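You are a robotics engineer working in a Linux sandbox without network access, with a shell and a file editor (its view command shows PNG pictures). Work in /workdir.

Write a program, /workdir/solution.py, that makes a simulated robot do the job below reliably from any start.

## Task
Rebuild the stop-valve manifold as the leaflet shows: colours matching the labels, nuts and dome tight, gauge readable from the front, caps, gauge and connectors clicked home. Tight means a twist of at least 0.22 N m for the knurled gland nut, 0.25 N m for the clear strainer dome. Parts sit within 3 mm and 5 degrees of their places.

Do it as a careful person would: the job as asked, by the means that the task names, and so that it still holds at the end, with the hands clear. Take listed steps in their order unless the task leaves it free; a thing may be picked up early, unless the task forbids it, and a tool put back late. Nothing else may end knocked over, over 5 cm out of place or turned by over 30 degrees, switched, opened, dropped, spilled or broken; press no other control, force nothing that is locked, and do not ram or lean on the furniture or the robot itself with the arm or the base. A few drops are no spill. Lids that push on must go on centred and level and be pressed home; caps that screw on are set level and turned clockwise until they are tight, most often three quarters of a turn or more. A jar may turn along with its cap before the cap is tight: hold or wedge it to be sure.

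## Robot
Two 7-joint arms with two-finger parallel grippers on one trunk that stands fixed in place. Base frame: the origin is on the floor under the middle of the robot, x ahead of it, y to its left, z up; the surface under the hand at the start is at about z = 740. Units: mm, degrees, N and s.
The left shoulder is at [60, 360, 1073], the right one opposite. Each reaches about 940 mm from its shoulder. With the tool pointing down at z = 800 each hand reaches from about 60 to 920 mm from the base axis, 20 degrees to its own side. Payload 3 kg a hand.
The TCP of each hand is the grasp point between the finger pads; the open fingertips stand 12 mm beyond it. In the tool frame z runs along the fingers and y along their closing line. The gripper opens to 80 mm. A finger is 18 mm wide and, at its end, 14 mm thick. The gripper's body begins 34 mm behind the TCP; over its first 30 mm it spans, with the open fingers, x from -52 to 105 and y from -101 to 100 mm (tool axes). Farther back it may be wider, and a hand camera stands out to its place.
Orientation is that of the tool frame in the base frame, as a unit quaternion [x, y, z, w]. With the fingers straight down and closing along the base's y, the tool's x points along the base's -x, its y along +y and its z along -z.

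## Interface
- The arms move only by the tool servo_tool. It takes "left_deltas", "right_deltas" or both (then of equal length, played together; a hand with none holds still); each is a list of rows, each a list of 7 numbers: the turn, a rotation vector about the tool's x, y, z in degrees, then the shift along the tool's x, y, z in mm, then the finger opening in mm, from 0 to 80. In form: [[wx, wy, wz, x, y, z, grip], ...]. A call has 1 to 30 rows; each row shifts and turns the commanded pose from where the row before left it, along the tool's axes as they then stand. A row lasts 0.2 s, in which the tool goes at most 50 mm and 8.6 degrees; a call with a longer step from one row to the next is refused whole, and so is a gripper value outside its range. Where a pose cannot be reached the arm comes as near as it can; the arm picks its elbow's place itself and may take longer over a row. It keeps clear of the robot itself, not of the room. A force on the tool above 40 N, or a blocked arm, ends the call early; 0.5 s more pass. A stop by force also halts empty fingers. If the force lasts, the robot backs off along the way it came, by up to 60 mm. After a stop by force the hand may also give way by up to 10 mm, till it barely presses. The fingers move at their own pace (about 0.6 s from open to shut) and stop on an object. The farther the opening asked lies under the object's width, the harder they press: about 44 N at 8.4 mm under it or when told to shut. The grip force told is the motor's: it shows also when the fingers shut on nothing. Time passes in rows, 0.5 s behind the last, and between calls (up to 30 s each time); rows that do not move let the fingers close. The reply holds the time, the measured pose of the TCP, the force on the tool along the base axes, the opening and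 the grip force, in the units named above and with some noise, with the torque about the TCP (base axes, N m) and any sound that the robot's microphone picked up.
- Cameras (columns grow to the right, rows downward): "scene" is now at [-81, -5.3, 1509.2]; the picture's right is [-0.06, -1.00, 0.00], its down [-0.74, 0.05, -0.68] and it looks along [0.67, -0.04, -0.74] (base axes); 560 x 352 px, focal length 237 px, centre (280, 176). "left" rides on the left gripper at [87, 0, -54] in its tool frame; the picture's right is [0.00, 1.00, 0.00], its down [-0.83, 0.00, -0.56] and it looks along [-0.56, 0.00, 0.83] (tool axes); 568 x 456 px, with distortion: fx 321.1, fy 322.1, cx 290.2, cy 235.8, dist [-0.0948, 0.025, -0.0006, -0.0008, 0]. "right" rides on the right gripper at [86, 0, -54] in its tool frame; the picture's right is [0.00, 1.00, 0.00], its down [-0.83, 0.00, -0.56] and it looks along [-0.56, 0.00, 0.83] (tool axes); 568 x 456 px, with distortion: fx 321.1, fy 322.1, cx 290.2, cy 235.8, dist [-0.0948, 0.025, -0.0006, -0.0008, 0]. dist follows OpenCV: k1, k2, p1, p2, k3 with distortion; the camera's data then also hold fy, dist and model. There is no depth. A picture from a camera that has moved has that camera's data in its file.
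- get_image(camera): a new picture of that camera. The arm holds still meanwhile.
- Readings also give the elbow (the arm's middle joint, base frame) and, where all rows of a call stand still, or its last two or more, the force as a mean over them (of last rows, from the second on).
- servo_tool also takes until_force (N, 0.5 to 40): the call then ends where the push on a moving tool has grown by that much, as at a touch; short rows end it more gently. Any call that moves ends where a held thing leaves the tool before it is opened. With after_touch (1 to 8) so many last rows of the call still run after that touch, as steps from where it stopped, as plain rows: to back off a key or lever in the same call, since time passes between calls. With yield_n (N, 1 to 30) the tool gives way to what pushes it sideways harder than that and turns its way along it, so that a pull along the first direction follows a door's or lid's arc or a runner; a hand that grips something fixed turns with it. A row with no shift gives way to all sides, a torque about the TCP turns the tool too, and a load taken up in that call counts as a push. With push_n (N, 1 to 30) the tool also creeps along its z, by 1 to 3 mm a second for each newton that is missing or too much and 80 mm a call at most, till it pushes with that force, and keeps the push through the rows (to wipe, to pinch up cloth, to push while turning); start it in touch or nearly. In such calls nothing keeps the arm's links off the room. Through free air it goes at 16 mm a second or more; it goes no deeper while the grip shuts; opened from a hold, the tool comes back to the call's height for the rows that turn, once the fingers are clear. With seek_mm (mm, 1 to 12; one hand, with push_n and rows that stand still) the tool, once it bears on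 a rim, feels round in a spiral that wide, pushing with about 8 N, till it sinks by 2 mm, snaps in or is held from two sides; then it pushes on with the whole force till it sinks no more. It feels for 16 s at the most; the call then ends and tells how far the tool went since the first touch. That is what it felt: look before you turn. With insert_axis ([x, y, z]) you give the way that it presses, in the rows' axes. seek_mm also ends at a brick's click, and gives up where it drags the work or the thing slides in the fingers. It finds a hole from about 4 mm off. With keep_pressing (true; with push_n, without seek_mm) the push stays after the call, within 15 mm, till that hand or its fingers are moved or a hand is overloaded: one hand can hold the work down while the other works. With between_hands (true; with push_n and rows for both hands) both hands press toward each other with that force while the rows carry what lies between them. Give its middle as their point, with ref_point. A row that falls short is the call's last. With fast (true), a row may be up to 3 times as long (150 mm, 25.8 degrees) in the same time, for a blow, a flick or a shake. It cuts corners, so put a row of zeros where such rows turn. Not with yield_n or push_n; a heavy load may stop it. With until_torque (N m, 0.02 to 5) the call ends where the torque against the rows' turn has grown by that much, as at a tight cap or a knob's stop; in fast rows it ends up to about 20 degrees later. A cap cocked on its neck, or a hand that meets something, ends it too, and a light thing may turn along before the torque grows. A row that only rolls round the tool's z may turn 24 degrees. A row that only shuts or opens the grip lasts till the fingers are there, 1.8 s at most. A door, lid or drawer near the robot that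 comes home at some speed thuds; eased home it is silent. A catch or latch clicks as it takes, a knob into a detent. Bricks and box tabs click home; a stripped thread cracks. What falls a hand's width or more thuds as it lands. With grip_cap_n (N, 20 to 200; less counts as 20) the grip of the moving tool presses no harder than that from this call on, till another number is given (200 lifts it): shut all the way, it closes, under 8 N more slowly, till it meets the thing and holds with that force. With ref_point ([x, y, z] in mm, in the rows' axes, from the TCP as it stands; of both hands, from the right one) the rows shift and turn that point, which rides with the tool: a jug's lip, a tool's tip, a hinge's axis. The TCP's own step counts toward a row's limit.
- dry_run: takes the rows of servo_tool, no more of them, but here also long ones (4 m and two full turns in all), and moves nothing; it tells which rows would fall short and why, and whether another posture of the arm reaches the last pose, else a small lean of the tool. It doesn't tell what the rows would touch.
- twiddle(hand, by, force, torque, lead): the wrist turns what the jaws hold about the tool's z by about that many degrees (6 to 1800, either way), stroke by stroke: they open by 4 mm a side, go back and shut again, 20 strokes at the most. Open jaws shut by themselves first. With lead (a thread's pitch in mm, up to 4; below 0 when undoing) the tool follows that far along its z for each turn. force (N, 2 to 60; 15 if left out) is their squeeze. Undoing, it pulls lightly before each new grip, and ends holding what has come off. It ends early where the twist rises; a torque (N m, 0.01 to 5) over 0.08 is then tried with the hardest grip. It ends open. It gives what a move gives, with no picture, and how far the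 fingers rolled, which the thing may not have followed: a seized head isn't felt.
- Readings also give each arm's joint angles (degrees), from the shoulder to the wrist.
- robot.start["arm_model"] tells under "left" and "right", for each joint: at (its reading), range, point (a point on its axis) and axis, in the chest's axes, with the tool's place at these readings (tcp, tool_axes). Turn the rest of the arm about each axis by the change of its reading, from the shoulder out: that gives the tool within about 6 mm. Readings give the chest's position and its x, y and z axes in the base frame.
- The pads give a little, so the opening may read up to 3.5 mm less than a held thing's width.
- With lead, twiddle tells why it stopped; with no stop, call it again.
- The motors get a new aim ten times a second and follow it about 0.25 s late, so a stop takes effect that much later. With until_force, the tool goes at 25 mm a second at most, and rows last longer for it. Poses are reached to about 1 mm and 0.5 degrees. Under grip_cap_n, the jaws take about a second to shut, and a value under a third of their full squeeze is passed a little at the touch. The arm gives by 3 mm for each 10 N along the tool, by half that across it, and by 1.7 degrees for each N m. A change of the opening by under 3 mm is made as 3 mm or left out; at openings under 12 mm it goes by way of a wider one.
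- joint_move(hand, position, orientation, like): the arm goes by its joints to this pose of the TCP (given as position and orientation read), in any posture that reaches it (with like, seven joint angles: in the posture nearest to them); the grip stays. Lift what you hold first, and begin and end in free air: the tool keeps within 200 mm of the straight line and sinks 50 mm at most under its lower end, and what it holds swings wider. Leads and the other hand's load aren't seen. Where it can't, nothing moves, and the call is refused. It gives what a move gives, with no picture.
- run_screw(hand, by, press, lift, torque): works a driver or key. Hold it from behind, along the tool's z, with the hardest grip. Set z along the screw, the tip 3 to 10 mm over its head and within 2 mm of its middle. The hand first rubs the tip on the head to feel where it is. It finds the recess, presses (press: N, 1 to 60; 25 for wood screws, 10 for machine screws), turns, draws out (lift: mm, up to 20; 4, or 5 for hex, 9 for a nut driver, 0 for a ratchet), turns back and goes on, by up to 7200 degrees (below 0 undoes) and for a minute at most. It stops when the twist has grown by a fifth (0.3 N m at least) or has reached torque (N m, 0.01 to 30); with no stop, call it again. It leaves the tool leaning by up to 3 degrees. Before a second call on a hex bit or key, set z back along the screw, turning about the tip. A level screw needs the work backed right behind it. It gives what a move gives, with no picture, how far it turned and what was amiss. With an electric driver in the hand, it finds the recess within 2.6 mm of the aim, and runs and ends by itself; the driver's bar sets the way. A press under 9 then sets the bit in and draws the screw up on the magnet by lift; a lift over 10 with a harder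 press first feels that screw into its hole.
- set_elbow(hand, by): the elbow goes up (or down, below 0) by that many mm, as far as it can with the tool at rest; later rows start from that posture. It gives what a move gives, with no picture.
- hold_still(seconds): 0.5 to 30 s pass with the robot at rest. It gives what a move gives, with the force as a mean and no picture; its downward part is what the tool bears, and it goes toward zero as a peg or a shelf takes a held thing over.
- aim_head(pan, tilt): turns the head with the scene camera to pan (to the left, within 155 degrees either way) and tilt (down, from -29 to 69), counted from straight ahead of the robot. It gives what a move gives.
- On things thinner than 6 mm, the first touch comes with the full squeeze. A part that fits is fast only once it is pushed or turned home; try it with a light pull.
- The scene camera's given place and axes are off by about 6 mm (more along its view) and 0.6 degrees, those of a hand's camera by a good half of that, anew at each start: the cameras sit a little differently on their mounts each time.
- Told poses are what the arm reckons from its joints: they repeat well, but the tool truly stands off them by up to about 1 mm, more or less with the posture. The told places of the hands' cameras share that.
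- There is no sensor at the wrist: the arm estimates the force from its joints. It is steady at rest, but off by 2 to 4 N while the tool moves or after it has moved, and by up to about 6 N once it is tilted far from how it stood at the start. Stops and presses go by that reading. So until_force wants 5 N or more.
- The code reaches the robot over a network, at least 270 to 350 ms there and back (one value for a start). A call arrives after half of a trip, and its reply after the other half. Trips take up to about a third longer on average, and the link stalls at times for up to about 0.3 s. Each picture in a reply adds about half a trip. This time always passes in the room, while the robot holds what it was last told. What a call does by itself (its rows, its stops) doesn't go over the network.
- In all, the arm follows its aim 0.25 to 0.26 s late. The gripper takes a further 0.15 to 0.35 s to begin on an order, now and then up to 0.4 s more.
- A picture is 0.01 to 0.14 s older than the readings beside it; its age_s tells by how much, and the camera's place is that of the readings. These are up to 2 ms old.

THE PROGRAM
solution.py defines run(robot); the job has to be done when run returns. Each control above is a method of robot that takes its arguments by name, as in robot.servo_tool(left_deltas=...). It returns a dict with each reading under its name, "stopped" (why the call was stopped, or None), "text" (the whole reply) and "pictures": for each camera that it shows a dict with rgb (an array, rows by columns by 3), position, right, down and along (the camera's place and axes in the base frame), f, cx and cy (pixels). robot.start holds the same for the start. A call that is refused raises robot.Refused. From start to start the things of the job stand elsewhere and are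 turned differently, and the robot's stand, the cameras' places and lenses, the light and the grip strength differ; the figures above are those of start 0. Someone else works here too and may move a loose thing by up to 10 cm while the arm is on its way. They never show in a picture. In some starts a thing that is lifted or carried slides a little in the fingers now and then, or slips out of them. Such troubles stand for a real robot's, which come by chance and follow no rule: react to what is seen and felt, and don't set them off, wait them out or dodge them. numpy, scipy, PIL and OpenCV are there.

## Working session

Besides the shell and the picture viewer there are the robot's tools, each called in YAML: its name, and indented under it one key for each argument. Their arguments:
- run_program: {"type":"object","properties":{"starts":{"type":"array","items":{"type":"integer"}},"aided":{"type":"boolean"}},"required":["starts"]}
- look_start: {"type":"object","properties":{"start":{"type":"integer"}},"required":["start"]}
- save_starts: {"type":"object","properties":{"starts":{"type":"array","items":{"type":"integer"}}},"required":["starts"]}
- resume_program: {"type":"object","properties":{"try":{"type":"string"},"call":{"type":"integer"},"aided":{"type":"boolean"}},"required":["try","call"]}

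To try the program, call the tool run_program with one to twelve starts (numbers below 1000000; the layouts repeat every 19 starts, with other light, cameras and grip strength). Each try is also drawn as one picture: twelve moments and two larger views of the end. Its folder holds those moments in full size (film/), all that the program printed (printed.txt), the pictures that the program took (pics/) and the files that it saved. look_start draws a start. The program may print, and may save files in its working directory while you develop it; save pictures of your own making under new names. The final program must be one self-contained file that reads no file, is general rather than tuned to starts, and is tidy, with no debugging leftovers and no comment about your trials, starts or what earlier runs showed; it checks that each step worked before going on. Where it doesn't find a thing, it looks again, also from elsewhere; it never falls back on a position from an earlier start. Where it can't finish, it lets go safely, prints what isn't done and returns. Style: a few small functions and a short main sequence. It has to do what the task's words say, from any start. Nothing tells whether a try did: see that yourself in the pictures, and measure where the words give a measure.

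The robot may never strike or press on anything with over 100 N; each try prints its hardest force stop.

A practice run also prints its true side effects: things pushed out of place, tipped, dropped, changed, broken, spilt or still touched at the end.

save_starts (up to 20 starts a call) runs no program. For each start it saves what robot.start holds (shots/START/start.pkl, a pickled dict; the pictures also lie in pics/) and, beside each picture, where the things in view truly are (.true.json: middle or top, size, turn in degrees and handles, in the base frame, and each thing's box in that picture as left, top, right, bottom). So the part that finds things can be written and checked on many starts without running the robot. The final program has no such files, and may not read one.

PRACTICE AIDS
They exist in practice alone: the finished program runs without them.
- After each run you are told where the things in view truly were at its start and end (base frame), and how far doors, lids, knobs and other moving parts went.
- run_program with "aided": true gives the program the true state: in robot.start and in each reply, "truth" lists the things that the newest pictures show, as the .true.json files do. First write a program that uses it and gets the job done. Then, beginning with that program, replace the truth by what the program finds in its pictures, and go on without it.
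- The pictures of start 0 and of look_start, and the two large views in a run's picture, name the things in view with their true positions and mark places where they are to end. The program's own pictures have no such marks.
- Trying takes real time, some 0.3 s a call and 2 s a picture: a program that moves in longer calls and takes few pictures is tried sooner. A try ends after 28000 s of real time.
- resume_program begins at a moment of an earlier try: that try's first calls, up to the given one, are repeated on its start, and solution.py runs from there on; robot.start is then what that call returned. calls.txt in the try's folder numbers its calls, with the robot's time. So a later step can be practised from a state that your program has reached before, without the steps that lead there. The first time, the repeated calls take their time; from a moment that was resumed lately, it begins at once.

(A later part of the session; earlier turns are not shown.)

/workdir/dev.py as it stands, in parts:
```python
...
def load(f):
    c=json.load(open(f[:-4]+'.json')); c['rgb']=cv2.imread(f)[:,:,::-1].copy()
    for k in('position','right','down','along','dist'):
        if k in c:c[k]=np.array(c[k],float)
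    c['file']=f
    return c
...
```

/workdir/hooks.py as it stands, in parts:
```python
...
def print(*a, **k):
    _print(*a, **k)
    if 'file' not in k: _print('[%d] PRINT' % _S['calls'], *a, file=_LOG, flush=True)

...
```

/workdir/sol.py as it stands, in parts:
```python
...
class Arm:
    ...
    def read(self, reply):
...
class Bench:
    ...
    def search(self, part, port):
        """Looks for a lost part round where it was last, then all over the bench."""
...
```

```bash
cd /workdir && cat src/g_plan.py; cat dev.sh exp.sh chk.py fin.py lg.sh
```

```text
# ---------------------------------------------------------------- loose parts

@dataclass(eq=False)
class Part:
    kind: Kind
    pose: Pose
    lost: bool = False      # it may not be where its pose says
    square: bool = True     # it is known to stand plumb
    searches: int = 0       # since it was last in a hand

    def points(self, spacing=1.4):
        return self.pose.apply(shell(self.kind.body, spacing))

    @property
    def middle(self):
        return self.pose.apply(self.kind.middle)

    @property
    def level(self):
        """Whether it stands on its foot or on its head."""
        return abs(self.pose.lean - 90) > 84

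    @property
    def sunk(self):
        """Whether it stands in a hole of the rack or the manifold."""
        return self.kind.tall and not self.kind.screws and self.pose.lean < 12 and self.pose.pos[2] > TABLE + 3

    @property
    def visible(self):
        """Its body, without the foot that a hole hides."""
        return self.kind.body + hiding([Ring(-1, 14, 40, 0, "brass")] * int(self.sunk))

    def observed(self, views, span=4.5, reaches=(3, 2, 1.5)):
        """The part as it lies in views, and how well it fits them."""
        kind, pose, shifts = self.kind, self.pose, (8, 8, (3 - self.square) * (len(views) > 1 and self.kind != DOME))
        if not self.square:
            pose, rating = settle(views, self.visible, pose, freedoms(shifts, (8, 8, 8)), span, reaches)
        if self.square or 90 - abs(pose.lean - 90) < (2.5 if kind.tall else 6):
            ways = freedoms(shifts, (0, 0, 10 * (kind == WHEEL)))
            pose, rating = settle(views, self.visible, pose.plumbed(), ways, span, reaches)
        if kind.reversible and pose.lean > 90:
            pose = pose.moved(np.r_[0, 0, 0, 180 * pose.rot[:, 0]], kind.middle)
        return replace(self, pose=read_dial(views, pose) if kind == GAUGE and pose.lean < 15 else pose), rating


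def standing(kind):
    """The poses, over the origin, in which a part stands on the table or in a rack."""
    foot = TABLE + (7 if kind in (GAUGE, CONNECTOR) else 0)
    return [Pose(foot * UP, turn([0, 0, yaw])) for yaw in ((0, 15, 30) if kind == WHEEL else (0,))]


def fallen(kind):
    """Groups of poses, over the origin, in which a part may rest on the table, the plate, the rack or the casting."""
    groups = [[pose.rot for pose in standing(kind)]] + [[turn([0, 180, 0])]] * (not kind.reversible)
    for lean, first in itertools.product((60, 90) if kind == GAUGE else (90,), (0,) if kind.reversible else (0, 180)):
        groups.append([turn([0, 0, first + yaw]) @ turn([0, lean, 0]) for yaw in range(0, 180, 20)])
    return [[Pose((TABLE + floor + 0.5 - np.min(shell(kind.body, 6) @ rot[2])) * UP - rot @ kind.middle * (1, 1, 0), rot)
             for rot in rots for floor in (0, 8, 21, 46)] for rots in groups]


def cocked(views, seat):
    """The likeliest pose of a ring that lies or hangs on its neck's rim or sticks under it, and its rating."""
    guesses = [(SEAL.body + hiding([Ring(-20, SEAL.travel - rise, 18, 0, "brass")]),
                seat.outer(Pose(turn([0, 0, yaw]) @ (shift, 0, rise), turn([0, 0, yaw]) @ turn([0, lean, 0]))))
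               for lean, shift, rise in ((0, 4, 19), (10, 0, 10), (17, 0.5, 13.5), (31, 2, 14)) for yaw in range(0, 360, 30)]
    body, pose = max(guesses, key=lambda guess: rate(views, *guess)[0])
    return settle(views, body, pose, freedoms((3, 3, 2), (8, 8, 0)), 2.5)


# ---------------------------------------------------------------- choosing how to take and set down a part

@dataclass
class Grasp:
    arm: Arm
    yaw: float
    tilt: float
    bank: float
    height: float           # of the pads' middle on the part
    width: float
    wall: float = 0.0       # how far the pads are off the part's axis, along their closing line
    short: float = 0.0      # how far they stop short of it
    lowest: float = 0.0     # the height under which the tool would touch something

    PLAY = 11

    @property
    def opening(self):
        return self.width + self.PLAY

    def station(self, part):
        yaw = self.yaw + (not part.level) * np.clip(wrap(heading(part.pose.rot[:, 2]) - self.yaw, 180), -15, 15)
        ahead, across, _ = attitude(yaw, 0).T
        x, y, z = (part.pose.apply(self.height * UP) + self.wall * across + np.sign(self.tilt) * self.short * ahead
                   - 3 * attitude(yaw, self.tilt, self.bank)[:, 2])
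        return station_at((x, y, max(z, self.lowest)), yaw, self.tilt, self.bank)

    def held(self, part, station=None):
        """The part's pose to the tool once the fingers, shut at a station, have squared and centred it."""
        held = tool_at((self.station(part) if station is None else station)[:5]).inner(part.pose)
        return held.shifted((0, -self.wall - held.apply(self.height * UP)[1], 0))

    def cover(self, part):
        """How much of the part's length lies between the pads; nothing if the part would meet the palm."""
        held, body = self.held(part), part.kind.body
        heights = np.arange(0, part.kind.height, 0.5)
        gripped = np.any([(heights > ring.bottom) & (heights < ring.top)
                          for ring in body if self.wall or abs(2 * ring.outer - self.width) < 3], 0)
        x, _, z = held.apply(heights[gripped, None] * UP).T
        return np.sum((np.abs(x) < 8) & (np.abs(z - 3) < 8.5)) / 2 * (held.apply(shell(body, 6))[:, 2].min() > -31)


@dataclass
class Move:
    """Taking a part to its seat, or first to a clearing."""
    cost: float = np.inf
    part: Part = None
    grasp: Grasp = None
    direct: bool = False

    @property
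    def awkward(self):
        return self.cost > 20


def grasps(arm, part, tilt, bank, space):
    """The ways in which an arm can take a part at a tilt and a bank, each with its cost."""
    kind, floor = part.kind, max(TABLE, part.points(6)[:, 2].min() - 1)
    yaws = arm.yaws(part.middle) if part.level else arm.yaws(part.middle, heading(part.pose.rot[:, 2]), 180)
    shorts = (0, 5) if abs(tilt) > 25 and part.level else (0,)
    for yaw, grip, wall, short in itertools.product(yaws, kind.grips, {kind.wall, -kind.wall}, shorts):
        grasp = Grasp(arm, yaw, tilt, bank, *grip, wall, short)
        station = grasp.station(part)
        if arm.slack(station) > 1:
            grasp.lowest = station[2] + space.overlap(tool_at(station).apply(hand_points(grasp.opening)), floor) + 1
            cover = grasp.cover(part)
            strain = arm.strain(grasp.station(part), grasp.opening, space) if cover >= 3 else np.inf
            if strain < np.inf:
                blind = space.hides(part.middle, tool_at(raised(station, 30)).apply(MOUNT_PLACE))
                yield strain + 6 / cover + short / 3 + kind.grips.index(grip) + 6 * blind, grasp


def holding(held, foot, yaw):
    """The station that stands a part, held in this pose to the tool, upright on a point."""
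    tilt = heading(-held.rot[::-2, 2])
    return station_at(foot - attitude(yaw, tilt) @ held.pos, yaw, tilt)


def cheapest(options):
    return min(options, key=lambda option: option[0], default=(np.inf, None))


def seating(grasp, kind, held, seat, space):
    """The cheapest yaw at which to bring a held part to its seat, with its cost."""
    arm, foot = grasp.arm, seat.pos + 22 * bool(kind.wall) * UP
    spin = heading(tool_at(holding(held, foot, 0)).outer(held).rot[:, 0])
    yaws = arm.yaws(foot, heading(seat.rot[:, 0]) - spin, kind.period) if kind.period else arm.yaws(foot)
    return cheapest((arm.strain(holding(held, foot, yaw), grasp.opening, space), yaw) for yaw in yaws)


def restings(grasp, kind, held, spots, space, limit=np.inf):
    """The stations at which a held part can be let go on the table, each with its cost; upright is cheapest."""
    arm, upright = grasp.arm, holding(held, UP, 0)[4]
    for lean, ease in itertools.product((0, -90, 90, 180), (0, 6, 12)):
        tilt = wrap(upright + lean) - ease * np.sign(wrap(upright + lean))
        heights = attitude(0, tilt)[2]
        depth = -np.min(held.apply(shell(kind.body, 3)) @ heights)
        drop = max(0, 2 - np.min(hand_points(grasp.opening) @ heights) - depth)
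        toll = (abs(lean) + ease + drop ** 2 / 2) / 3
        needless = ease and (abs(tilt) < 20 or kind.tall and not lean)
        if not -61 < tilt < 41 or drop > 14 or toll + 1 > limit or needless:
            continue
        for spot in spots:
            for yaw in arm.yaws(spot, period=30):
                aside = attitude(yaw, tilt) @ held.apply(kind.middle) * (1, 1, 0)
                station = station_at(spot - aside + (depth + drop) * UP, yaw, tilt)
                cost = arm.strain(station, grasp.opening, space) + toll
                if abs(lean) == 90 and cost < np.inf:
                    cost += arm.strain(station_at(spot + 28 * UP, yaw, -55 if lean < 0 else 35), grasp.opening, space)
                yield cost, station


def best_move(bench, part, seat, best, ignoring=()):
    """The cheapest move of a part toward a seat (or aside, without one), unless the best so far is cheaper."""
    kind, space, spots = part.kind, bench.space(part, *ignoring), bench.clearings(part)
    plain = [Grasp(arm, 0, 0, 0, *kind.grips[0], kind.wall) for arm in bench.arms if seat]
    least = min([12] + [seating(grasp, replace(kind, period=0), grasp.held(Part(kind, seat)), seat, space)[0]
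                        for grasp in plain])
    for tilt, bank in sorted(itertools.product(range(-60, 41, 5), (0, -18, 18)), key=lambda pair: slant(*pair)):
        if slant(tilt, bank) + least > best.cost:
            break
        direct = seat and part.pose.lean < 6 and not bank and (tilt == 0 if kind.screws or kind.wall else -26 < tilt < 21)
        options = [option for arm in bench.arms for option in grasps(arm, part, tilt, bank, space)]
        for cost, grasp in sorted(options, key=lambda option: option[0]):
            held, detour = grasp.held(part), least + 6
            rest = seating(grasp, kind, held, seat, space)[0] if direct and cost + least < best.cost else np.inf
            detour += cheapest(restings(grasp, kind, held, spots, space, min(rest, best.cost - cost) - detour))[0]
            if cost + min(rest, detour) < best.cost:
                best = Move(cost + min(rest, detour), part, grasp, rest <= detour)
    return best


def plan(bench, parts, port):
    """The cheapest move toward a port of any of the parts, or of a neighbour that makes that move awkward."""
    best = Move()
    for part in parts:
        best = best_move(bench, part, bench.seat(part.kind, port), best)
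    for part in parts if best.awkward else ():
        near = [other for other in bench.known() if other is not part and norm(other.middle - part.middle) < 150]
        ideal = best_move(bench, part, bench.seat(part.kind, port), Move(best.cost - 5), near) if near else Move()
        if ideal.part:
            hand = ideal.grasp.arm.points(ideal.grasp.station(part), ideal.grasp.opening)
            aside = best_move(bench, min(near, key=lambda other: cdist(hand, other.points(6)).min()), None, Move(35))
            best = aside if aside.part else best
    return best


def raking(bench, part):
    """The cheapest way to hook the shut, slanting fingers into the ring and draw it back: start and end, or None."""
    space, options = bench.space(part), []
    for arm, tilt, length in itertools.product(bench.arms, (-45, -30), (35, 50, 70)):
        for yaw in arm.yaws(part.middle):
            hooks = [Grasp(arm, yaw, tilt, 0, 15.2, -Grasp.PLAY, short=short) for short in (4, length / 2, length)]
            cost = sum(arm.strain(hook.station(part), 0, space) for hook in hooks)
            options += [(cost - length / 10, hooks[::2])] if cost < np.inf else []
    return cheapest(options)[1]
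#!/bin/bash
cd /workdir; python3 build.py; python3 - <<'X'
h=open('harness.py').read().replace("exec(open('/workdir/hooks.py').read())\n",open('hooks.py').read())
open('solution.py','w').write(open('sol.py').read()+h)
X
python3 -m py_compile solution.py && echo built
#!/bin/bash
# exp.sh file.py : solution.py = sol.py + experiment
cd /workdir; python3 build.py; cat sol.py exphead.py $1 > solution.py; python3 -m py_compile solution.py && echo built
import sys,glob,pickle,re,numpy as np
for f in sorted(sum((glob.glob('/workdir/runs/%s'%a) for a in sys.argv[1:]),[])):
    try: log=open(f+'/log.txt').read().split('\n')
    except Exception: print(f,'no log'); continue
    print('==',f.split('/')[-1],'stages',sum('STAGE' in l for l in log))
    for l in log:
        if any(w in l for w in ('PRINT','SEARCH','FOUND','COAXED','RAKED','SLID','thud','Traceback','above 40','PULL','crack','Error')) and 'calls' not in l and not('SLID' in l and abs(float(re.search(r'spin (\S+)',l).group(1)))<3 and '[0. 0. 0.]' in l.replace('-0.','0.').replace('  ',' ').replace('[ ','[')):
            print('  ',re.sub(' +',' ',l)[:170])
import sys,glob,pickle,numpy as np,re
for f in sorted(sum((glob.glob('/workdir/runs/%s'%a) for a in sys.argv[1:]),[])):
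    try: L=pickle.load(open(f+'/views.pkl','rb'))
    except Exception: continue
    T={}
    for v in L['views']:
        for t in v['truth']:
            for w in ('gauge','dome','brass manifold'):
                if w in t['name']: T[w]=(t['centre'],t['yaw'],t['tilt'])
    log=open(f+'/log.txt').read()
    st=[re.findall(r'stroke (\S+) .*?(STOP)?$',b,re.M) for b in log.split('PLAN ')]
    print(f.split('/')[-1],T,'snaps',len(re.findall('heard.*snap',log)),'turns',[round(sum(float(a) for a,_ in s)) for s in st if s])
#!/bin/bash
# lg.sh folder from to : compact log
sed -n "/$2/,/${3:-zzzz}/p" /workdir/runs/$1/log.txt | grep -v "stroke [0-9]* \[.*\] $\|until_torque\|TOUCH$" | sed -e 's/  */ /g' -e 's/; the commanded.*//' -e 's/it sank and bears.*/OK/' -e 's/stopped in row [0-9]* ([a-z]* hand)//' -e 's/the [a-z]* tool went since the first touch/went/' -e "s/servo_tool //" -e 's/clicked //' | cut -c1-${W:-175}
```

```bash
cd /workdir && cat hooks.py | head -120; for s in 17 2 6; do echo == $s; grep -n "stroke [0-9]" runs/049_start$s/log.txt | cut -c1-120; done
```

```text
def _p(r, pre, bench, parts, port):
    if not r.part: return _log('PLAN none', len(parts))
    part, g, direct = r.part, r.grasp, r.direct; kind = part.kind; _S['tag'] = kind.name
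    _log('PLAN', kind.name, port, part.pose.pos, 'lean %.0f' % part.pose.lean, g.arm.hand, 'yaw %.0f tilt %.0f%s h %.0f c%.0f' % (g.yaw, g.tilt, ' BANK' * bool(g.bank), g.height, r.cost), '' if direct else 'STAGE', 't=%.0f cpu %.0fs J3 %s' % (_S['clock'], _time.process_time() - pre, [round(a.joints[2]) for a in bench.arms]))
_wrap('plan', _p, lambda *a: _time.process_time())
def _o(r, pre, part, views, *a, **k):
    if _S['tag'] and a:
        s = r[0]
        _log('  seen #%d' % views[-1].number, s.pose.pos, 'lean %.0f spin %.0f' % (s.pose.lean, heading(s.pose.rot[:, 0])), 'rate %.2f last %.2f' % (r[1], rate(views[-1:], s.visible, s.pose)[0]), _truth(s))
        _ev('observe', views, kind=s.kind.name, pose=(s.pose.pos, s.pose.rot))
    elif _S.get('searching'): _S['cands'].append((r[1], r[0]))
_wrap('observed', _o, owner=Part)
_wrap('pick', lambda r, pre, b, part, g: _log('  held', g.arm.held.pos, _ang(g.arm.held), 'gap', g.arm.gap))
def _ih(r, pre, kind, held, view):
    _log('  inhand #%d' % view.number, 'r %.2f' % rate([view], kind.body, view.tool.outer(held))[0], '' if norm(r.pos - held.pos) + norm(r.rot - held.rot) < 1e-4 else 'SLID %s %s spin %.0f r %.2f' % (r.apply(kind.middle) - held.apply(kind.middle), _ang(r) - _ang(held), heading((held.rot.T @ r.rot)[:, 0]), rate([view], kind.body, view.tool.outer(r))[0]))
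    _ev('inhand', [view], kind=kind.name, pose=(held.pos, held.rot))
_wrap('in_hand', _ih)
_wrap('settle', lambda r, *a, **k: _S.update(rating=r[1]))
def _sp(r, pre, bench, port, views, cover=()):
    m = bench.manifold
    _log('  port', m.apply((*port, 0)), 'moved', m.apply((*port, 0)) - pre.apply((*port, 0)), 'yaw %.2f rate %.2f' % (heading(m.rot[:, 0]), _S['rating']))
_wrap('sight', _sp, lambda b, *a: b.manifold, owner=Bench)
_wrap('sink', lambda r, pre, arm, st, f: _log('  sink', f, 'short %.1f' % (arm.station[2] - st[2]), 'side', (arm.station - st)[:2], 'yaw %.0f tilt %.1f' % tuple(arm.station[3:5])), owner=Arm)
_wrap('look', _look, owner=Arm)
def _in(r, pre, bench, kind, port, views):
    rises = np.arange(-3, 25, 0.5); x = rate(views, seated(kind, port) + hiding(PORTS + bench.fitted), bench.manifold, rises[:, None] * UP)
    seat = bench.seat(kind, port); extra = ''
    if kind == GAUGE: extra = 'dial %.1f' % wrap(heading(read_dial(views, seat).rot[:, 0]) - heading(seat.rot[:, 0]))
    _log('  INSPECT #%d' % (len(_VIEWS) - 1), kind.name, 'rise %.1f rate %.2f' % (rises[x.argmax()], x.max()), 'clicked', [a.clicked for a in bench.arms], _truth(Part(kind, seat)), extra)
    _ev('inspect', views, kind=kind.name, port=port, fitted=[tuple(vars(g).values()) for g in bench.fitted], pose=(bench.manifold.pos, bench.manifold.rot))
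_wrap('seen_on', _in, owner=Bench)
def _sb(bench, part, port): _log('SEARCH', part.kind.name, part.middle); _S.update(tag='', searching=True, cands=[])
def _sa(r, pre, bench, part, port):
    _S['searching'] = False
    _log('FOUND' if not part.lost else 'NOT FOUND', part.middle, 'lean %.0f' % part.pose.lean, _truth(part), '#%d' % (len(_VIEWS) - 1))
    _log('   truth', [(t['centre'], t['tilt']) for t in _S['truth'] if part.kind.name.split()[-1] in t['name']])
_wrap('search', _sa, _sb, owner=Bench)
def _f(r, pre, bench, kind, focus, groups, count):
    if _S.get('searching'):
        _log('   cands', *['%.2f %s L%.0f;' % (x, p.middle.round(), p.pose.lean) for x, p in sorted(_S['cands'], key=lambda c: -c[0])[:5]]); _S['cands'] = []
        _ev('find', focus.views, kind=kind.name, area=focus.area); _pk.dump(dict(loose=[(p.kind.name, p.pose.pos, p.pose.rot, p.lost) for p in bench.loose], fitted=[tuple(vars(g).values()) for g in bench.fitted], manifold=(bench.manifold.pos, bench.manifold.rot), scenery=bench.scenery.astype(np.float16)), open('find%d.pkl' % len(_VIEWS), 'wb'))
_wrap('find', _f, owner=Bench)
_wrap('survey', lambda r, pre, b, v: _log('SURVEY', len(b.known()), b.manifold.pos), owner=Bench)
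_wrap('set_down', lambda r, pre, b, arm: _log('  SET DOWN', pre.middle, 'lean %.0f' % pre.pose.lean, 'lost', pre.lost, arm.station), lambda b, arm: arm.load)
def _r(r, pre, arm, yaw, lead=0.0, **k):
    if lead: _log('  stroke %.0f' % (pre - arm.station[3]), arm.station[:3], 'STOP' if r else '')
_wrap('roll', _r, lambda arm, *a, **k: arm.station[3], owner=Arm)
_wrap('rake', lambda r, pre, b, part, h, e: _log('  RAKED', part.middle, h.yaw, h.tilt, e.short))
_wrap('resists', lambda r, pre, arm: _log('  PULL', r), owner=Arm)
_wrap('untwist', lambda r, pre, arm: _log('  untwist', pre, arm.joints), lambda arm: arm.joints, owner=Arm)
_print = print
def print(*a, **k):
    _print(*a, **k)
    if 'file' not in k: _print('[%d] PRINT' % _S['calls'], *a, file=_LOG, flush=True)

def _dump(bench, kind, port):
    if not _S.get('scenery'): _S['scenery'] = 1; _pk.dump((bench.scenery.astype(np.float16), np.packbits(bench.bare)), open('scenery.pkl', 'wb'))
    _S.setdefault('states', {})[_S['calls']] = dict(loose=[(p.kind.name, p.pose.pos, p.pose.rot, p.lost, p.square, p.searches) for p in bench.loose], fitted=[tuple(vars(g).values()) for g in bench.fitted], manifold=(bench.manifold.pos, bench.manifold.rot), shifted=bench.shifted, steps=[(k.name, p) for k, p in bench.steps], step=bench.steps.index((kind, port)), arms=[dict(mount=a.mount, white=a.white, opening=a.opening, shunned=a.shunned, goal=a.goal, station=a.station) for a in bench.arms])
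    _pk.dump(_S['states'], open('states.pkl', 'wb'))
_wrap('take_stock', None, _dump)
_wrap('coax', lambda r, pre, b, part, port: _log('  COAXED', pre, part.middle, 'lean %.0f' % part.pose.lean, part.lost), lambda b, part, port: (part.middle, round(part.pose.lean)))
== 17
51:[148]   stroke 240 [651.2 -61.3 811.5] 
52:[153]   stroke 240 [651.3 -61.7 812.4] 
53:[158]   stroke 240 [651.7 -61.9 811.7] 
54:[163]   stroke 240 [652.1 -62.1 812.2] 
56:[168]   stroke 182 [652.2 -61.7 812.8] STOP
58:[173]   stroke 3 [652.  -62.  813.1] STOP
68:[197]   stroke 240 [ 651.5 -128.6  812.1] 
69:[202]   stroke 240 [ 650.1 -128.1  811.3] 
70:[207]   stroke 240 [ 651.7 -128.7  811.5] 
71:[212]   stroke 240 [ 651.4 -128.6  811. ] 
73:[217]   stroke 147 [ 649.4 -128.6  811.6] STOP
75:[222]   stroke 9 [ 650.4 -127.4  811.6] STOP
93:[262]   stroke 240 [ 649.2 -193.6  811.4] 
94:[267]   stroke 240 [ 649.6 -194.1  810.5] 
95:[272]   stroke 239 [ 649.6 -194.1  810.9] 
96:[277]   stroke 240 [ 649.9 -194.4  811.3] 
98:[282]   stroke 159 [ 650.  -194.   811.6] STOP
100:[287]   stroke 4 [ 648.9 -194.3  811.7] STOP
204:[480]   stroke 239 [650.4  67.9 838.7] 
205:[485]   stroke 240 [650.3  68.  838.7] 
206:[490]   stroke 240 [650.4  67.9 839. ] 
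207:[495]   stroke 240 [650.1  68.1 838.8] 
209:[500]   stroke 136 [648.8  68.3 839. ] STOP
211:[505]   stroke 1 [648.7  69.5 840.1] STOP
== 2
44:[134]   stroke 240 [650.4 -61.1 810.9] 
45:[139]   stroke 240 [650.5 -60.8 809.9] 
46:[144]   stroke 240 [650.9 -61.9 810.6] 
47:[149]   stroke 240 [650.8 -61.7 810.7] 
49:[154]   stroke 158 [650.3 -61.9 811.1] STOP
51:[159]   stroke 21 [650.4 -61.9 812.5] STOP
62:[183]   stroke 240 [ 650.4 -127.5  811.2] 
63:[188]   stroke 240 [ 650.3 -127.2  811.7] 
64:[193]   stroke 240 [ 650.1 -127.3  811.1] 
65:[198]   stroke 240 [ 650.7 -128.2  811.2] 
67:[203]   stroke 149 [ 651.3 -126.9  811.9] STOP
69:[209]   stroke 64 [ 649.2 -126.8  811.2] STOP
79:[232]   stroke 240 [ 649.5 -194.   811.9] 
80:[237]   stroke 240 [ 649.9 -194.7  811. ] 
81:[242]   stroke 240 [ 649.9 -194.3  811.1] 
82:[247]   stroke 240 [ 649.6 -194.3  811. ] 
84:[252]   stroke 162 [ 649.3 -194.1  811.1] STOP
86:[257]   stroke 117 [ 648.4 -194.   811.4] STOP
191:[454]   stroke 240 [651.5  67.7 838.7] 
192:[459]   stroke 240 [651.1  67.5 838. ] 
193:[464]   stroke 240 [650.5  67.8 838. ] 
194:[469]   stroke 240 [650.7  68.1 837.9] 
196:[474]   stroke 136 [650.4  70.2 837.9] STOP
198:[479]   stroke 6 [649.5  67.5 839.3] STOP
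== 6
48:[147]   stroke 240 [701.1  39.  812.9] 
49:[152]   stroke 240 [701.   38.8 812.5] 
50:[157]   stroke 240 [701.2  38.9 812.9] 
51:[162]   stroke 240 [701.6  38.1 811.8] 
53:[167]   stroke 147 [701.1  39.4 813.4] STOP
55:[172]   stroke 170 [701.   39.2 813.8] STOP
66:[198]   stroke 240 [700.4 -27.9 811.7] 
67:[203]   stroke 240 [699.8 -27.7 811.6] 
68:[208]   stroke 240 [699.9 -27.6 811.2] 
69:[213]   stroke 240 [699.2 -27.7 811.5] 
71:[218]   stroke 151 [699.8 -27.6 811.6] STOP
73:[223]   stroke 3 [699.3 -27.  812.3] STOP
84:[247]   stroke 240 [697.5 -93.8 811.1] 
85:[252]   stroke 240 [696.8 -93.3 810.7] 
86:[257]   stroke 240 [696.9 -93.3 810.8] 
87:[263]   stroke 240 [697.4 -93.5 811.4] 
89:[268]   stroke 178 [698.1 -92.9 810.9] STOP
91:[273]   stroke 4 [697.3 -92.7 812.4] STOP
197:[474]   stroke 240 [699.7 168.6 839.1] 
198:[479]   stroke 241 [700.3 168.6 839.4] 
199:[484]   stroke 239 [699.6 168.7 839.1] 
200:[489]   stroke 240 [700.3 168.6 838.1] 
202:[494]   stroke 137 [699.9 167.4 839.4] STOP
204:[499]   stroke 5 [699.6 169.7 839.9] STOP
```

```bash
cd /workdir && grep -h "until_torque\|above 40" runs/049_start2/log.txt | cut -c1-260 | head -12; grep -h -B3 -A3 "above 40" runs/049_start2/log.txt | cut -c1-260; sed -n 1,80p harness.py | cut -c1-220
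```

```text
[154]     servo_tool {'until_torque': 0.4} [650.3 -61.9 811.1] F [-0.5  0.3  2.8] gap 37.3 stopped in row 9 (right hand): the torque grew by the amount asked; the commanded pose is now the measured one
[159]     servo_tool {'until_torque': 0.4} [650.4 -61.9 812.5] F [ 0.2 -0.2  2.6] gap 37.0 stopped in row 3 (right hand): the torque grew by the amount asked; the commanded pose is now the measured one
[203]     servo_tool {'until_torque': 0.4} [ 651.3 -126.9  811.9] F [ 1.8 -1.   0.9] gap 37.3 stopped in row 9 (right hand): the torque grew by the amount asked; the commanded pose is now the measured one
[209]     servo_tool {'until_torque': 0.4} [ 649.2 -126.8  811.2] F [ 0.9 -1.5 -0.1] gap 37.0 stopped in row 5 (right hand): the torque grew by the amount asked; the commanded pose is now the measured one
[252]     servo_tool {'until_torque': 0.4} [ 649.3 -194.1  811.1] F [-1.3  0.9  1.1] gap 37.6 stopped in row 9 (right hand): the torque grew by the amount asked; the commanded pose is now the measured one
[257]     servo_tool {'until_torque': 0.4} [ 648.4 -194.   811.4] F [-3.6  0.1  0.9] gap 37.3 stopped in row 7 (right hand): the force on the tool passed its limit at 40 N (the readings are from after the stop); the commanded pose is now the measured one
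[474]     servo_tool {'until_torque': 0.4} [650.4  70.2 837.9] F [1.5 6.  0.4] gap 46.5 stopped in row 8 (left hand): the torque grew by the amount asked; the commanded pose is now the measured one
[479]     servo_tool {'until_torque': 0.4} [649.5  67.5 839.3] F [-1.3  1.3  1.3] gap 46.2 stopped in row 2 (left hand): the torque grew by the amount asked; the commanded pose is now the measured one


# ======== development harness
import pickle as _pk, time as _time, traceback as _tb
np.set_printoptions(precision=1, suppress=True, linewidth=200)
_LOG = open('log.txt', 'w'); _VIEWS = []; _S = dict(tag='', truth=[], calls=0, clock=0)
def _log(*a): print('[%d]' % _S['calls'], *a, file=_LOG, flush=True)
def _ang(p): return np.array([np.degrees(np.arcsin(p.rot[0, 2])), np.degrees(np.arcsin(p.rot[1, 2]))])
class _Robot:
    def __init__(self, robot): self._r = robot; self.start = robot.start; self.Refused = robot.Refused
    def __getattr__(self, name):
        def f(**k):
            r = getattr(self._r, name)(**k); _S['calls'] += 1; _S['clock'] = r.get('clock', _S['clock'])
            if r.get('truth'): _S['truth'] = r['truth']
            extra = [l for l in r['text'].split('\n') if any(w in l for w in ('heard', 'stopped', 'rolled', 'first touch', 'seek', 'felt'))]
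            if extra and name != 'dry_run':
                h = k.get('hand') or ('left' if 'left_deltas' in k else 'right')
                _log('   ', name, {a: b for a, b in k.items() if 'deltas' not in a and a != 'insert_axis'}, np.array(r[h + '_position']), 'F', np.array(r[h + '_force']), 'gap', r[h + '_finger_gap'], ' | '.join(extra).rep
            return r
        return f
def _wrap(name, after=None, before=None, owner=None):
    owner = owner or globals(); get = (lambda: owner[name]) if isinstance(owner, dict) else (lambda: getattr(owner, name)); f = get()
    def g(*a, **k):
        pre = before(*a, **k) if before else None
        r = f(*a, **k)
        if after: after(r, pre, *a, **k)
        return r
    if isinstance(owner, dict): owner[name] = g
    else: setattr(owner, name, g)
def _look(v, pre, arm):
    _VIEWS.append(dict(tag=_S['tag'], call=_S['calls'], hand=arm.hand, tool=(v.tool.pos, v.tool.rot), gap=v.gap, mount=arm.mount, white=arm.white, truth=_S['truth'], pic={k: x for k, x in v.picture.items() if k != 'rgb'}
    v.number = len(_VIEWS) - 1
_EV = []
def _ev(what, views, **k): _EV.append(dict(what=what, views=[getattr(v, 'number', -1) for v in views], **k))
def _truth(part):
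    c = [t for t in _S['truth'] if part.kind.name.split()[-1] in t['name']]
    if not c: return ''
    t = min(c, key=lambda t: norm(t['centre'][:2] - part.middle[:2])); return 'err %s' % (part.middle - t['centre'])
exec(open('/workdir/hooks.py').read())
_run = run
def run(robot):
    t = _time.time()
    try: _run(_Robot(robot))
    except Exception: _log(_tb.format_exc()); print(_tb.format_exc()[-500:])
    _pk.dump(dict(views=_VIEWS, events=_EV), open('views.pkl', 'wb')); print('calls', _S['calls'], 'clock', _S['clock'], 'real', round(_time.time() - t))
```

```bash
cd /workdir && ./lg.sh 049_start6 "PLAN gauge" "PLAN.*connector" | head -30; cat t53.py; sed -n '/def read_dial/,/^def /p' src/*.py; grep -n "GAUGE" src/c_shapes.py
```

```text
[501] PLAN gauge (0, 63) [788.7 -93.7 747. ] lean 0 right yaw 30 tilt 0 h 42 c11 t=1109 cpu 2s J3 [-17, -10]
[505] seen #115 [789.9 -94. 747. ] lean 0 spin 1 rate 0.52 last 0.52 
[507] seen #116 [789.5 -94. 747.7] lean 0 spin 2 rate 0.58 last 0.56 
[509] seen #117 [789.3 -94. 748. ] lean 0 spin 2 rate 0.60 last 0.49 
[510] held [-0.1 0. 44.4] [-0.1 0. ] gap 38.8
[516] inhand #119 r 0.35 
[516] port [698.2 102.1 740.5] moved [-0.6 0.4 -1. ] yaw -0.43 rate 0.39
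[519] sink 6 short 12.7 side [0.6 0.2] yaw 28 tilt -0.1
[520] {'push_n': 10, 'seek_mm': 4} [695.6 101.3 817.9] F [9.7 7.4 5.4] gap 38.6 went: [-3.0, -1.1, -0.8]
[521] {'until_force': 28} [696.5 101.8 815. ] F [ 8.4 5.1 30.9] gap 38.6 heard: snap
[521] sink 28 short -1.9 side [0.9 0.5] yaw 28 tilt 2.1
[524] PLAN connector (-58, 0) [787.3 71.2 748.9] lean 0 left yaw -15 tilt 0 h 41 c3 t=1181 cpu 2s J3 [-35, 10]
from data import *; from sol import *
import sys
ims=[]
for f in sys.argv[1:]:
    L,get=logged(f); S=pickle.load(open('runs/%s/states.pkl'%f,'rb')); m=Pose(*S[max(S)]['manifold'])
    seat=m.outer(Pose(np.array([0,63,32.])))
    ih=[e for e in L['events'] if e['what']=='inhand' and e['kind']=='gauge'][-1]; i0=ih['views'][0]
    out=[]
    for i in range(i0+1,len(L['views'])):
        v=get(i)
        if not v.faces(seat.pos) or sample(v.mask,v.project(seat.apply(shell(GAUGE.body,6)))).min()<0.99: continue
        p,r=settle([v],GAUGE.body,seat,freedoms((3,3,0)),2.5)
        if r>0.25: out.append((i,round(wrap(heading(read_dial([v],p).rot[:,0])-heading(m.rot[:,0])),1)))
    before=[e for e in L['events'] if e['what']=='observe' and e['kind']=='gauge'][-1]
    vs=[get(i0-1),get(i0)]
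    print(f,'after',out,'| table read %.1f'%heading(Pose(*before['pose']).rot[:,0]),[t['yaw']+90 for t in get(before['views'][-1]).truth if 'gauge' in t['name']],'in hand',[round(wrap(heading(read_dial([v],v.tool.outer(Pose(*ih['pose']))).rot[:,0])-heading(v.tool.outer(Pose(*ih['pose'])).rot[:,0])),1) for v in vs],'man %.1f'%heading(m.rot[:,0]))
def read_dial(views, pose):
    """The gauge's pose, turned about its axis so that its x points to the top of the dial."""
    angles = np.radians(np.arange(360))
    spots = pose.apply([GAUGE.body[-1].at(angles, radius, GAUGE.height) for radius in np.arange(3, 14.1, 0.5)])
    darkness = 0
    for view in views:
        pixels = view.project(spots)
        grey = sample(view.tones[..., 0], pixels)
        dark = np.clip(1 - grey / ndimage.maximum_filter1d(grey, 41, mode="wrap"), 0, 0.3) * sample(view.mask, pixels)
        darkness = darkness + np.sqrt(dark).mean(0)
    needle = np.argmax(ndimage.gaussian_filter1d(darkness, 2, mode="wrap"))
    return Pose(pose.pos, pose.rot @ turn([0, 0, needle - 135]))


def read_labels(views, manifold):
150:GAUGE = Kind("gauge", (Ring(0.5, 14, 6, 0, "brass"), Ring(14, 24, 8.5, 0, "brass"), Ring(24, 41.6, 19.7, 0, "steel"),
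172:            (SEAL, BOWL), (STRAINER, BOWL), (DOME, BOWL), (GAUGE, SOCKET), *((CONNECTOR, port) for port in OUTLETS)]
```

```bash
cd /workdir && python3 t53.py 049_start6 049_start1 049_start2 049_start4 049_start5 049_start17 2>&1 | cut -c1-400; sed -n 125,183p src/c_shapes.py
```

```text
049_start6 after [(123, np.float64(-3.0)), (124, np.float64(-2.0)), (133, np.float64(-4.0))] | table read 2.0 [] in hand [np.float64(0.0), np.float64(0.0)] man -0.7
049_start1 after [(130, np.float64(2.0)), (131, np.float64(3.0))] | table read -164.0 [] in hand [np.float64(-1.0), np.float64(-1.0)] man 0.2
049_start2 after [(118, np.float64(-2.0)), (119, np.float64(-1.0)), (128, np.float64(-3.0))] | table read 1.0 [] in hand [np.float64(-1.0), np.float64(-1.0)] man -0.3
049_start4 after [(116, np.float64(1.0)), (119, np.float64(1.0))] | table read 1.0 [] in hand [np.float64(-1.0), np.float64(0.0)] man -0.2
049_start5 after [(118, np.float64(-2.0)), (119, np.float64(0.0)), (120, np.float64(1.0)), (125, np.float64(-2.0))] | table read 1.0 [] in hand [np.float64(0.0), np.float64(0.0)] man 0.3
049_start17 after [(122, np.float64(1.0)), (123, np.float64(1.0)), (132, np.float64(1.0))] | table read -2.0 [] in hand [np.float64(0.0), np.float64(0.0)] man -0.2
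    def tall(self):
        return self.height > 40


def cartridge(colour):
    body = (Ring(0.8, 20.3, 9.8, 0, colour), Ring(20.3, 35, 6.8, 0, colour), Ring(35, 45.6, 4.9, 0, "brass"),
            Ring(45.6, 53.6, 3.4, 0, "brass"))
    return Kind(f"{colour} cartridge", body, ((33, 14), (46, 10)), 46)


def cap(colour):
    body = Ring(0.6, 9, 9.3, 3.8, colour), Ring(9, 12.9, 9.3, 0, colour)
    return Kind(f"{colour} cap", body, ((12, 19),), 92.5, travel=2, clicks=True)


NUT = Kind("gland nut", (Ring(0.8, 12, 18.5, 14.5, "brass"), Ring(12, 14.8, 18.5, 7.3, "brass")),
           ((13, 38),), 55, travel=5, screws=True)
WHEEL = Kind("handwheel", (Ring(1.5, 10.7, 21, 4.9, "black", lobes=0.7),), ((11, 44),), 80, period=45, reversible=True)
SEAL = Kind("sealing ring", (Ring(0.1, 7.9, 25.9, 19.7, "orange"),), ((12.5, 8),), 46,
            travel=19, wall=21.8, reversible=True)
STRAINER = Kind("strainer", (Ring(0, 0.2, 9.7, 0, "dark"), Ring(1, 55, 12.7, 0, "steel"), Ring(55.8, 56, 9.7, 0, "dark")),
                ((45, 26),), 46, reversible=True)
DOME = Kind("dome", (Ring(0.8, 16.1, 25.6, 23.6, "clear"), Ring(16.2, 16.5, 25.7, 23.6, "sheen"),
                     Ring(1, 49.5, 23.4, 0, "dark", drawn=False), Ring(50, 50.3, 19.6, 0, "sheen"),
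                     Ring(16.6, 53, 23.7, 23.5, "clear")), ((40, 47.5), (29, 47.5)), 54, travel=6, screws=True)
GAUGE = Kind("gauge", (Ring(0.5, 14, 6, 0, "brass"), Ring(14, 24, 8.5, 0, "brass"), Ring(24, 41.6, 19.7, 0, "steel"),
                       Ring(41.6, 42.4, 18.1, 0, "white")), ((36, 40), (42, 40)), 32, travel=5, clicks=True, period=360)
CONNECTOR = Kind("connector", (Ring(0.5, 14.7, 7.4, 2.7, "white"), Ring(14.7, 26.9, 11.4, 2.7, "white"),
                               Ring(26.9, 48.8, 5.5, 2.7, "white")), ((41, 12),), 24, travel=9.5, clicks=True)

# The manifold's axes start on the table under its first valve: x away from the labels, y toward the strainer.
VALVES = [(0, y) for y in (0, -66, -132)]
OUTLETS = [(-58, y) for _, y in VALVES]
BOWL, SOCKET = (0, 130), (0, 63)
PORTS = (*(Ring(46, 65, 14.2, 10.4, "brass", *port) for port in VALVES),
         *(Ring(14, 37, 12.5, 8, "brass", *port) for port in OUTLETS),
         Ring(46, 65, 19.2, 13.7, "brass", *BOWL), Ring(34, 45.5, 14, 6.5, "brass", *SOCKET))
PLATE = (-97, -175, 0), (38, 175, 8)
CASTING = np.concatenate([box(*PLATE, 1.4), box((-18, -154, 8), (18, 160, 46), 1.4), box((-11, 160, 8), (11, 178, 40), 1.4),
                          *(box((x, y - 9, 8), (0, y + 9, 30), 1.4) for x, y in OUTLETS),
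                          shell((Ring(8, 46, 28, 0, "brass", *BOWL),), 1.4)])


def leaflet(colours):
    """The parts and their ports in the leaflet's order, given the colours of the three labels."""
    return [*zip(map(cartridge, colours), VALVES), *((NUT, port) for port in VALVES),
            *((WHEEL, port) for port in VALVES), *zip(map(cap, colours), VALVES),
            (SEAL, BOWL), (STRAINER, BOWL), (DOME, BOWL), (GAUGE, SOCKET), *((CONNECTOR, port) for port in OUTLETS)]


def seated(kind, port):
    """A part's body on its seat, in the manifold's axes."""
    return tuple(replace(ring, bottom=ring.bottom + kind.seat, top=ring.top + kind.seat, x=port[0], y=port[1])
                 for ring in kind.body)


def hiding(body):
    return tuple(replace(ring, drawn=False) for ring in body)
```

```bash
cd /workdir && python3 - <<'X'
import glob,re
for f in sorted(glob.glob('runs/04[0-9]_start*/log.txt')):
    L=open(f).read().split('\n'); kind=''; last=''
    for l in L:
        if 'PLAN' in l: kind=' '.join(l.split()[2:4])
        if ' sink 6' in l: last=re.sub(' +',' ',l)[:48]; 
        if 'seek_mm' in l:
            m=re.search(r"\} (\[.*?\]) F (\[.*?\]).*?(first touch: \[.*?\])?(;.*)?$",l)
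            w=re.search(r"first touch: (\[.*?\])",l)
            print(f[5:-8],kind[:14],'|',last,'|',re.sub(' +',' ',m.group(1)+' F'+m.group(2)),w and w.group(1), 'snap' if 'snap' in l else '')
X
```

```text
049_start1 gland nut | [177] sink 6 short 14.3 side [ 0.2 -0.2] yaw 15  | [ 700.1 -128.4 814.2] F[1.3 0.4 0.7] [-1.9, -0.3, -9.4] 
049_start1 gland nut | [245] sink 6 short 14.0 side [0.6 0.2] yaw 15 ti | [ 699.8 -194.3 814.6] F[ 1.5 -1.9 -0.2] [-0.4, 0.6, -9.7] 
049_start1 blue cap | [374] sink 6 short 5.9 side [0.4 0.4] yaw 15 til | [ 700.8 -128.6 847.8] F[-0.4 -1.6 1.7] [0.0, 0.1, -4.7] 
049_start1 green cap | [395] sink 6 short 5.5 side [-0.3 -0. ] yaw 15 t | [ 699.3 -195.1 848.2] F[ 2.7 -0.2 0.2] [-0.3, 0.1, -4.6] 
049_start1 gauge (0, | [541] sink 6 short 12.6 side [-0.4 0.2] yaw 120  | [698.2 1.1 811.2] F[ 1.6 -1.4 1.5] [-0.6, -0.9, -11.6] 
049_start17 gland nut | [256] sink 6 short 14.3 side [ 0.8 -0.1] yaw 15  | [ 650.1 -194.2 815. ] F[2.2 0.2 1.9] [-1.4, 0.6, -9.6] 
049_start17 handwheel (0, | [346] sink 6 short 13.2 side [ 0.3 -0.3] yaw 59  | [ 648.3 -194.5 838.9] F[1.5 1.7 3.9] [-1.7, -0.3, -11.4] 
049_start2 gland nut | [177] sink 6 short 13.8 side [0.9 0.6] yaw 15 ti | [ 650.7 -127.8 815.9] F[ 1.9 -0.1 3.5] [-1.4, -1.0, -9.5] 
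049_start2 red cap | [334] sink 6 short 5.9 side [0.1 0.1] yaw 30 til | [649.8 -62.6 847.2] F[-2.9 0.3 4. ] [-0.4, -0.5, -4.9] 
049_start2 gauge (0, | [499] sink 6 short 13.1 side [ 0.4 -0.1] yaw 119 | [649.2 2.2 816.7] F[-1.8 -1.9 3.5] [-1.4, 1.6, -13.2] 
049_start4 gland nut | [130] sink 6 short 13.9 side [ 0.4 -0.2] yaw 30  | [651. -61.3 815.1] F[-2.1 -1.7 2.7] [0.0, -0.1, 0.0] 
049_start4 gland nut | [180] sink 6 short 14.3 side [ 0.8 -0.2] yaw -45 | [ 650.3 -127.8 815.8] F[-0.5 -0.7 0.5] [-0.6, 0.4, -9.3] 
049_start4 gland nut | [245] sink 6 short 14.5 side [0.8 0.1] yaw 15 ti | [ 648.4 -194.1 815.4] F[ 0.6 -0.5 1.1] [-2.0, -0.1, -9.3] 
049_start4 gauge (0, | [513] sink 6 short 12.3 side [-0.1 0.3] yaw 119  | [648.8 2.9 817.4] F[-1.6 -0.6 2.3] [-0.4, 0.1, -11.6] 
049_start4 connector (-58 | [580] sink 6 short 12.0 side [ 0.3 -0.5] yaw 45  | [ 589.5 -192. 813.4] F[-0.3 -2.2 -0.9] [-1.3, 0.6, -4.3] 
049_start5 gland nut | [131] sink 6 short 8.7 side [-0.1 -0.2] yaw -30  | [652.3 -61.8 814. ] F[ 1.4 -0.6 -0.2] [0.1, 0.0, -0.1] 
049_start5 gland nut | [247] sink 6 short 14.2 side [0.2 1. ] yaw 15 ti | [ 650.4 -193. 815.5] F[ 1.7 -1. -1.1] [-0.4, -0.4, -9.3] 
049_start5 blue cap | [378] sink 6 short 6.2 side [ 0.1 -0.2] yaw 15 t | [ 651.2 -127. 846.8] F[-0.1 -0.2 1. ] [-0.6, 0.5, -5.4] 
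049_start5 green cap | [400] sink 6 short 5.4 side [0.2 0.5] yaw 15 til | [ 650.7 -193.9 848.5] F[ 2.7 -0.1 -2. ] [-0.8, -0.5, 0.3] 
049_start5 strainer (0, | [442] sink 6 short 18.4 side [ 0.2 -0.3] yaw 30  | [652.1 68.8 833.6] F[ 1.5 -0.5 -0.6] [-0.4, -0.5, -18.2] 
049_start6 gland nut | [141] sink 6 short 13.7 side [ 0.5 -0. ] yaw 30  | [700.7 38.8 816.5] F[0.9 0.7 1.1] [-0.4, 0.6, -9.5] 
049_start6 gland nut | [192] sink 6 short 13.1 side [-0.1 0. ] yaw -30  | [699.9 -27.9 814.2] F[-0.2 -0.3 0.7] [0.0, 0.0, -0.1] 
049_start6 gland nut | [241] sink 6 short 14.1 side [ 0.1 -0.3] yaw -30 | [698.4 -94.2 814.2] F[-0.4 0.5 0.5] [0.6, -0.4, -0.9] 
049_start6 red cap | [353] sink 6 short 5.3 side [ 0.1 -0.6] yaw -30  | [699.2 38.4 848.3] F[-0.8 0.7 2.5] [0.2, 0.6, -4.8] 
049_start6 blue cap | [374] sink 6 short 5.5 side [0.3 0.3] yaw 30 til | [697.7 -27. 847.7] F[1.8 0.3 1.3] [-0.3, -0.2, -4.8] 
049_start6 gauge (0, | [519] sink 6 short 12.7 side [0.6 0.2] yaw 28 ti | [695.6 101.3 817.9] F[9.7 7.4 5.4] [-3.0, -1.1, -0.8] 
```

```bash
cd /workdir && cat exphead.py e12.py | cut -c1-260; python3 -c "
import pickle
S=pickle.load(open('runs/049_start6/states.pkl','rb')); print([(k,v['step']) for k,v in S.items()])"; cat ed.py
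```

```text
np.set_printoptions(precision=2, suppress=True, linewidth=200)
import re as _re, time as _time
class R:
    def __init__(s, r): s._r = r; s.start = r.start; s.Refused = r.Refused; s.quiet = False
    def __getattr__(s, name):
        def f(**k):
            t = _time.time(); r = getattr(s._r, name)(**k); s.last = r; s.F = r.get('right_force', getattr(s, '__dict__').get('F'))
            h = k.get('hand') or k.get('camera') or ('left' if 'left_deltas' in k else 'right')
            if name != 'get_image' and not s.quiet:
                extra = [l for l in r['text'].split('\n') if any(w in l for w in ('heard', 'stopped', 'rolled', 'first touch', 'seek', 'felt'))]
                rot = Rotation.from_quat(r[h + '_orientation']).as_matrix()
                print('%.0fs/%.0f' % (r['clock'], _time.time() - t), name[:5], {a: b for a, b in k.items() if 'deltas' not in a and a not in ('hand', 'insert_axis')}, np.array(r[h + '_position']), 'yaw %.0f' % (heading(rot[:, 1]) - 90), 'F', np.array(r[h + '_f
            return r
        return f
    def truth(s, hand, *words):
        r = s.get_image(camera=hand)
        print('   truth', [(t['name'][-12:], list(map(float, t['centre'])), t.get('tilt'), t.get('yaw')) for t in r.get('truth', []) if any(w in t['name'] for w in words)])
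def variant():
    n = int(open('/workdir/variant.txt').read()); open('/workdir/variant.txt', 'w').write(str(n + 1)); print('variant', n); return n
import pickle as _pk
def load_bench(r, folder, call):
    """The bench as it was at the last take_stock up to a call."""
    b = Bench(r); S = _pk.load(open('/workdir/runs/%s/states.pkl' % folder, 'rb')); D = S[max(c for c in S if c <= call)]
    kinds = {k.name: k for k, _ in leaflet(('red', 'blue', 'green'))}
    for a, l in zip(b.arms, D['arms']):
        a.mount, a.white, a.shunned, a.goal = l['mount'], l['white'], l['shunned'], l['goal']; a.opening = l['opening'] if call in S else 0.0 if r.start[a.hand + '_grip_force'] > 10 else float(round(a.gap))
    b.loose = [Part(kinds[n], Pose(p, q), l, sq, se) for n, p, q, l, sq, se in D['loose']]; b.fitted = tuple(Ring(*x) for x in D['fitted'])
    sc, bare = _pk.load(open('/workdir/runs/%s/scenery.pkl' % folder, 'rb'))
    b.manifold = Pose(*D['manifold']); b.scenery = sc.astype(np.float32); b.bare = np.unpackbits(bare)[:sc.size].reshape(sc.shape) > 0; b.shifted = D['shifted']
    b.steps = [(kinds[n], p) for n, p in D['steps']]; b.step = D['step']
    return b
def run(robot):
    r=R(robot); r.quiet=True; n=variant()
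    T=lambda a: r.last[a.hand+'_ft_torque'][2]
    if n==0:
        b=load_bench(r,'049_start6',147); a=b.arms[0]
        point=b.seat(NUT,VALVES[0]).pos+17.5*UP; point[:2]=a.station[:2]; start=station_at(point,a.middle_yaw(point)+120)
        for k in range(7):
            a.grip(48); a.roll(start[3]); a.move(start,5,within=1.5,until_force=12); a.grip(0); out=[T(a)]
            if k in (0,1,5,6):
                s=a.roll(start[3]-240,lead=2,until_torque=(0.15,0.22,0,0,0,0.3,0.3)[k]); out+=[round(start[3]-a.station[3]),bool(s),T(a)]
                if k<2: a.roll(start[3]-240,lead=2); out+=[T(a)]
            else:
                for j in range(1,7): a.roll(start[3]-40*j,lead=2); out.append(T(a))
            print(k,out,'grip',r.last['left_grip_force'],a.gap,r.last['left_force'])
    else:
        b=load_bench(r,'049_start6',521); a=b.arms[1]
        def dial():
            v=a.look(); p,_=settle([v],GAUGE.body,b.seat(GAUGE,SOCKET),freedoms((3,3,0)),3.5)
            x=r.last; return round(wrap(heading(read_dial([v],p).rot[:,0])-heading(b.manifold.rot[:,0])),1),[t['yaw'] for t in x['truth'] if 'gauge' in t['name'] or 'brass man' in t['name']]
        print('start',dial(),a.station)
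        for d in (3,3,3,3,-6,-6,-6,-6):
            s=a.roll(a.station[3]+d,until_torque=0.25); t=T(a); print(d,round(a.station[3],1),bool(s),t,dial())
[(54, 0), (73, 0), (86, 1), (106, 2), (125, 3), (174, 4), (225, 5), (275, 6), (295, 7), (315, 8), (335, 9), (357, 10), (378, 11), (398, 12), (413, 12), (434, 13), (453, 14), (501, 15), (524, 16), (547, 17), (568, 18)]
def sub(p, *pairs):
    p='/workdir/src/'+p if '/' not in p else p
    s=open(p).read()
    for a,b in pairs:
        assert s.count(a)==1,(p,a,s.count(a))
        s=s.replace(a,b)
    open(p,'w').write(s)
```

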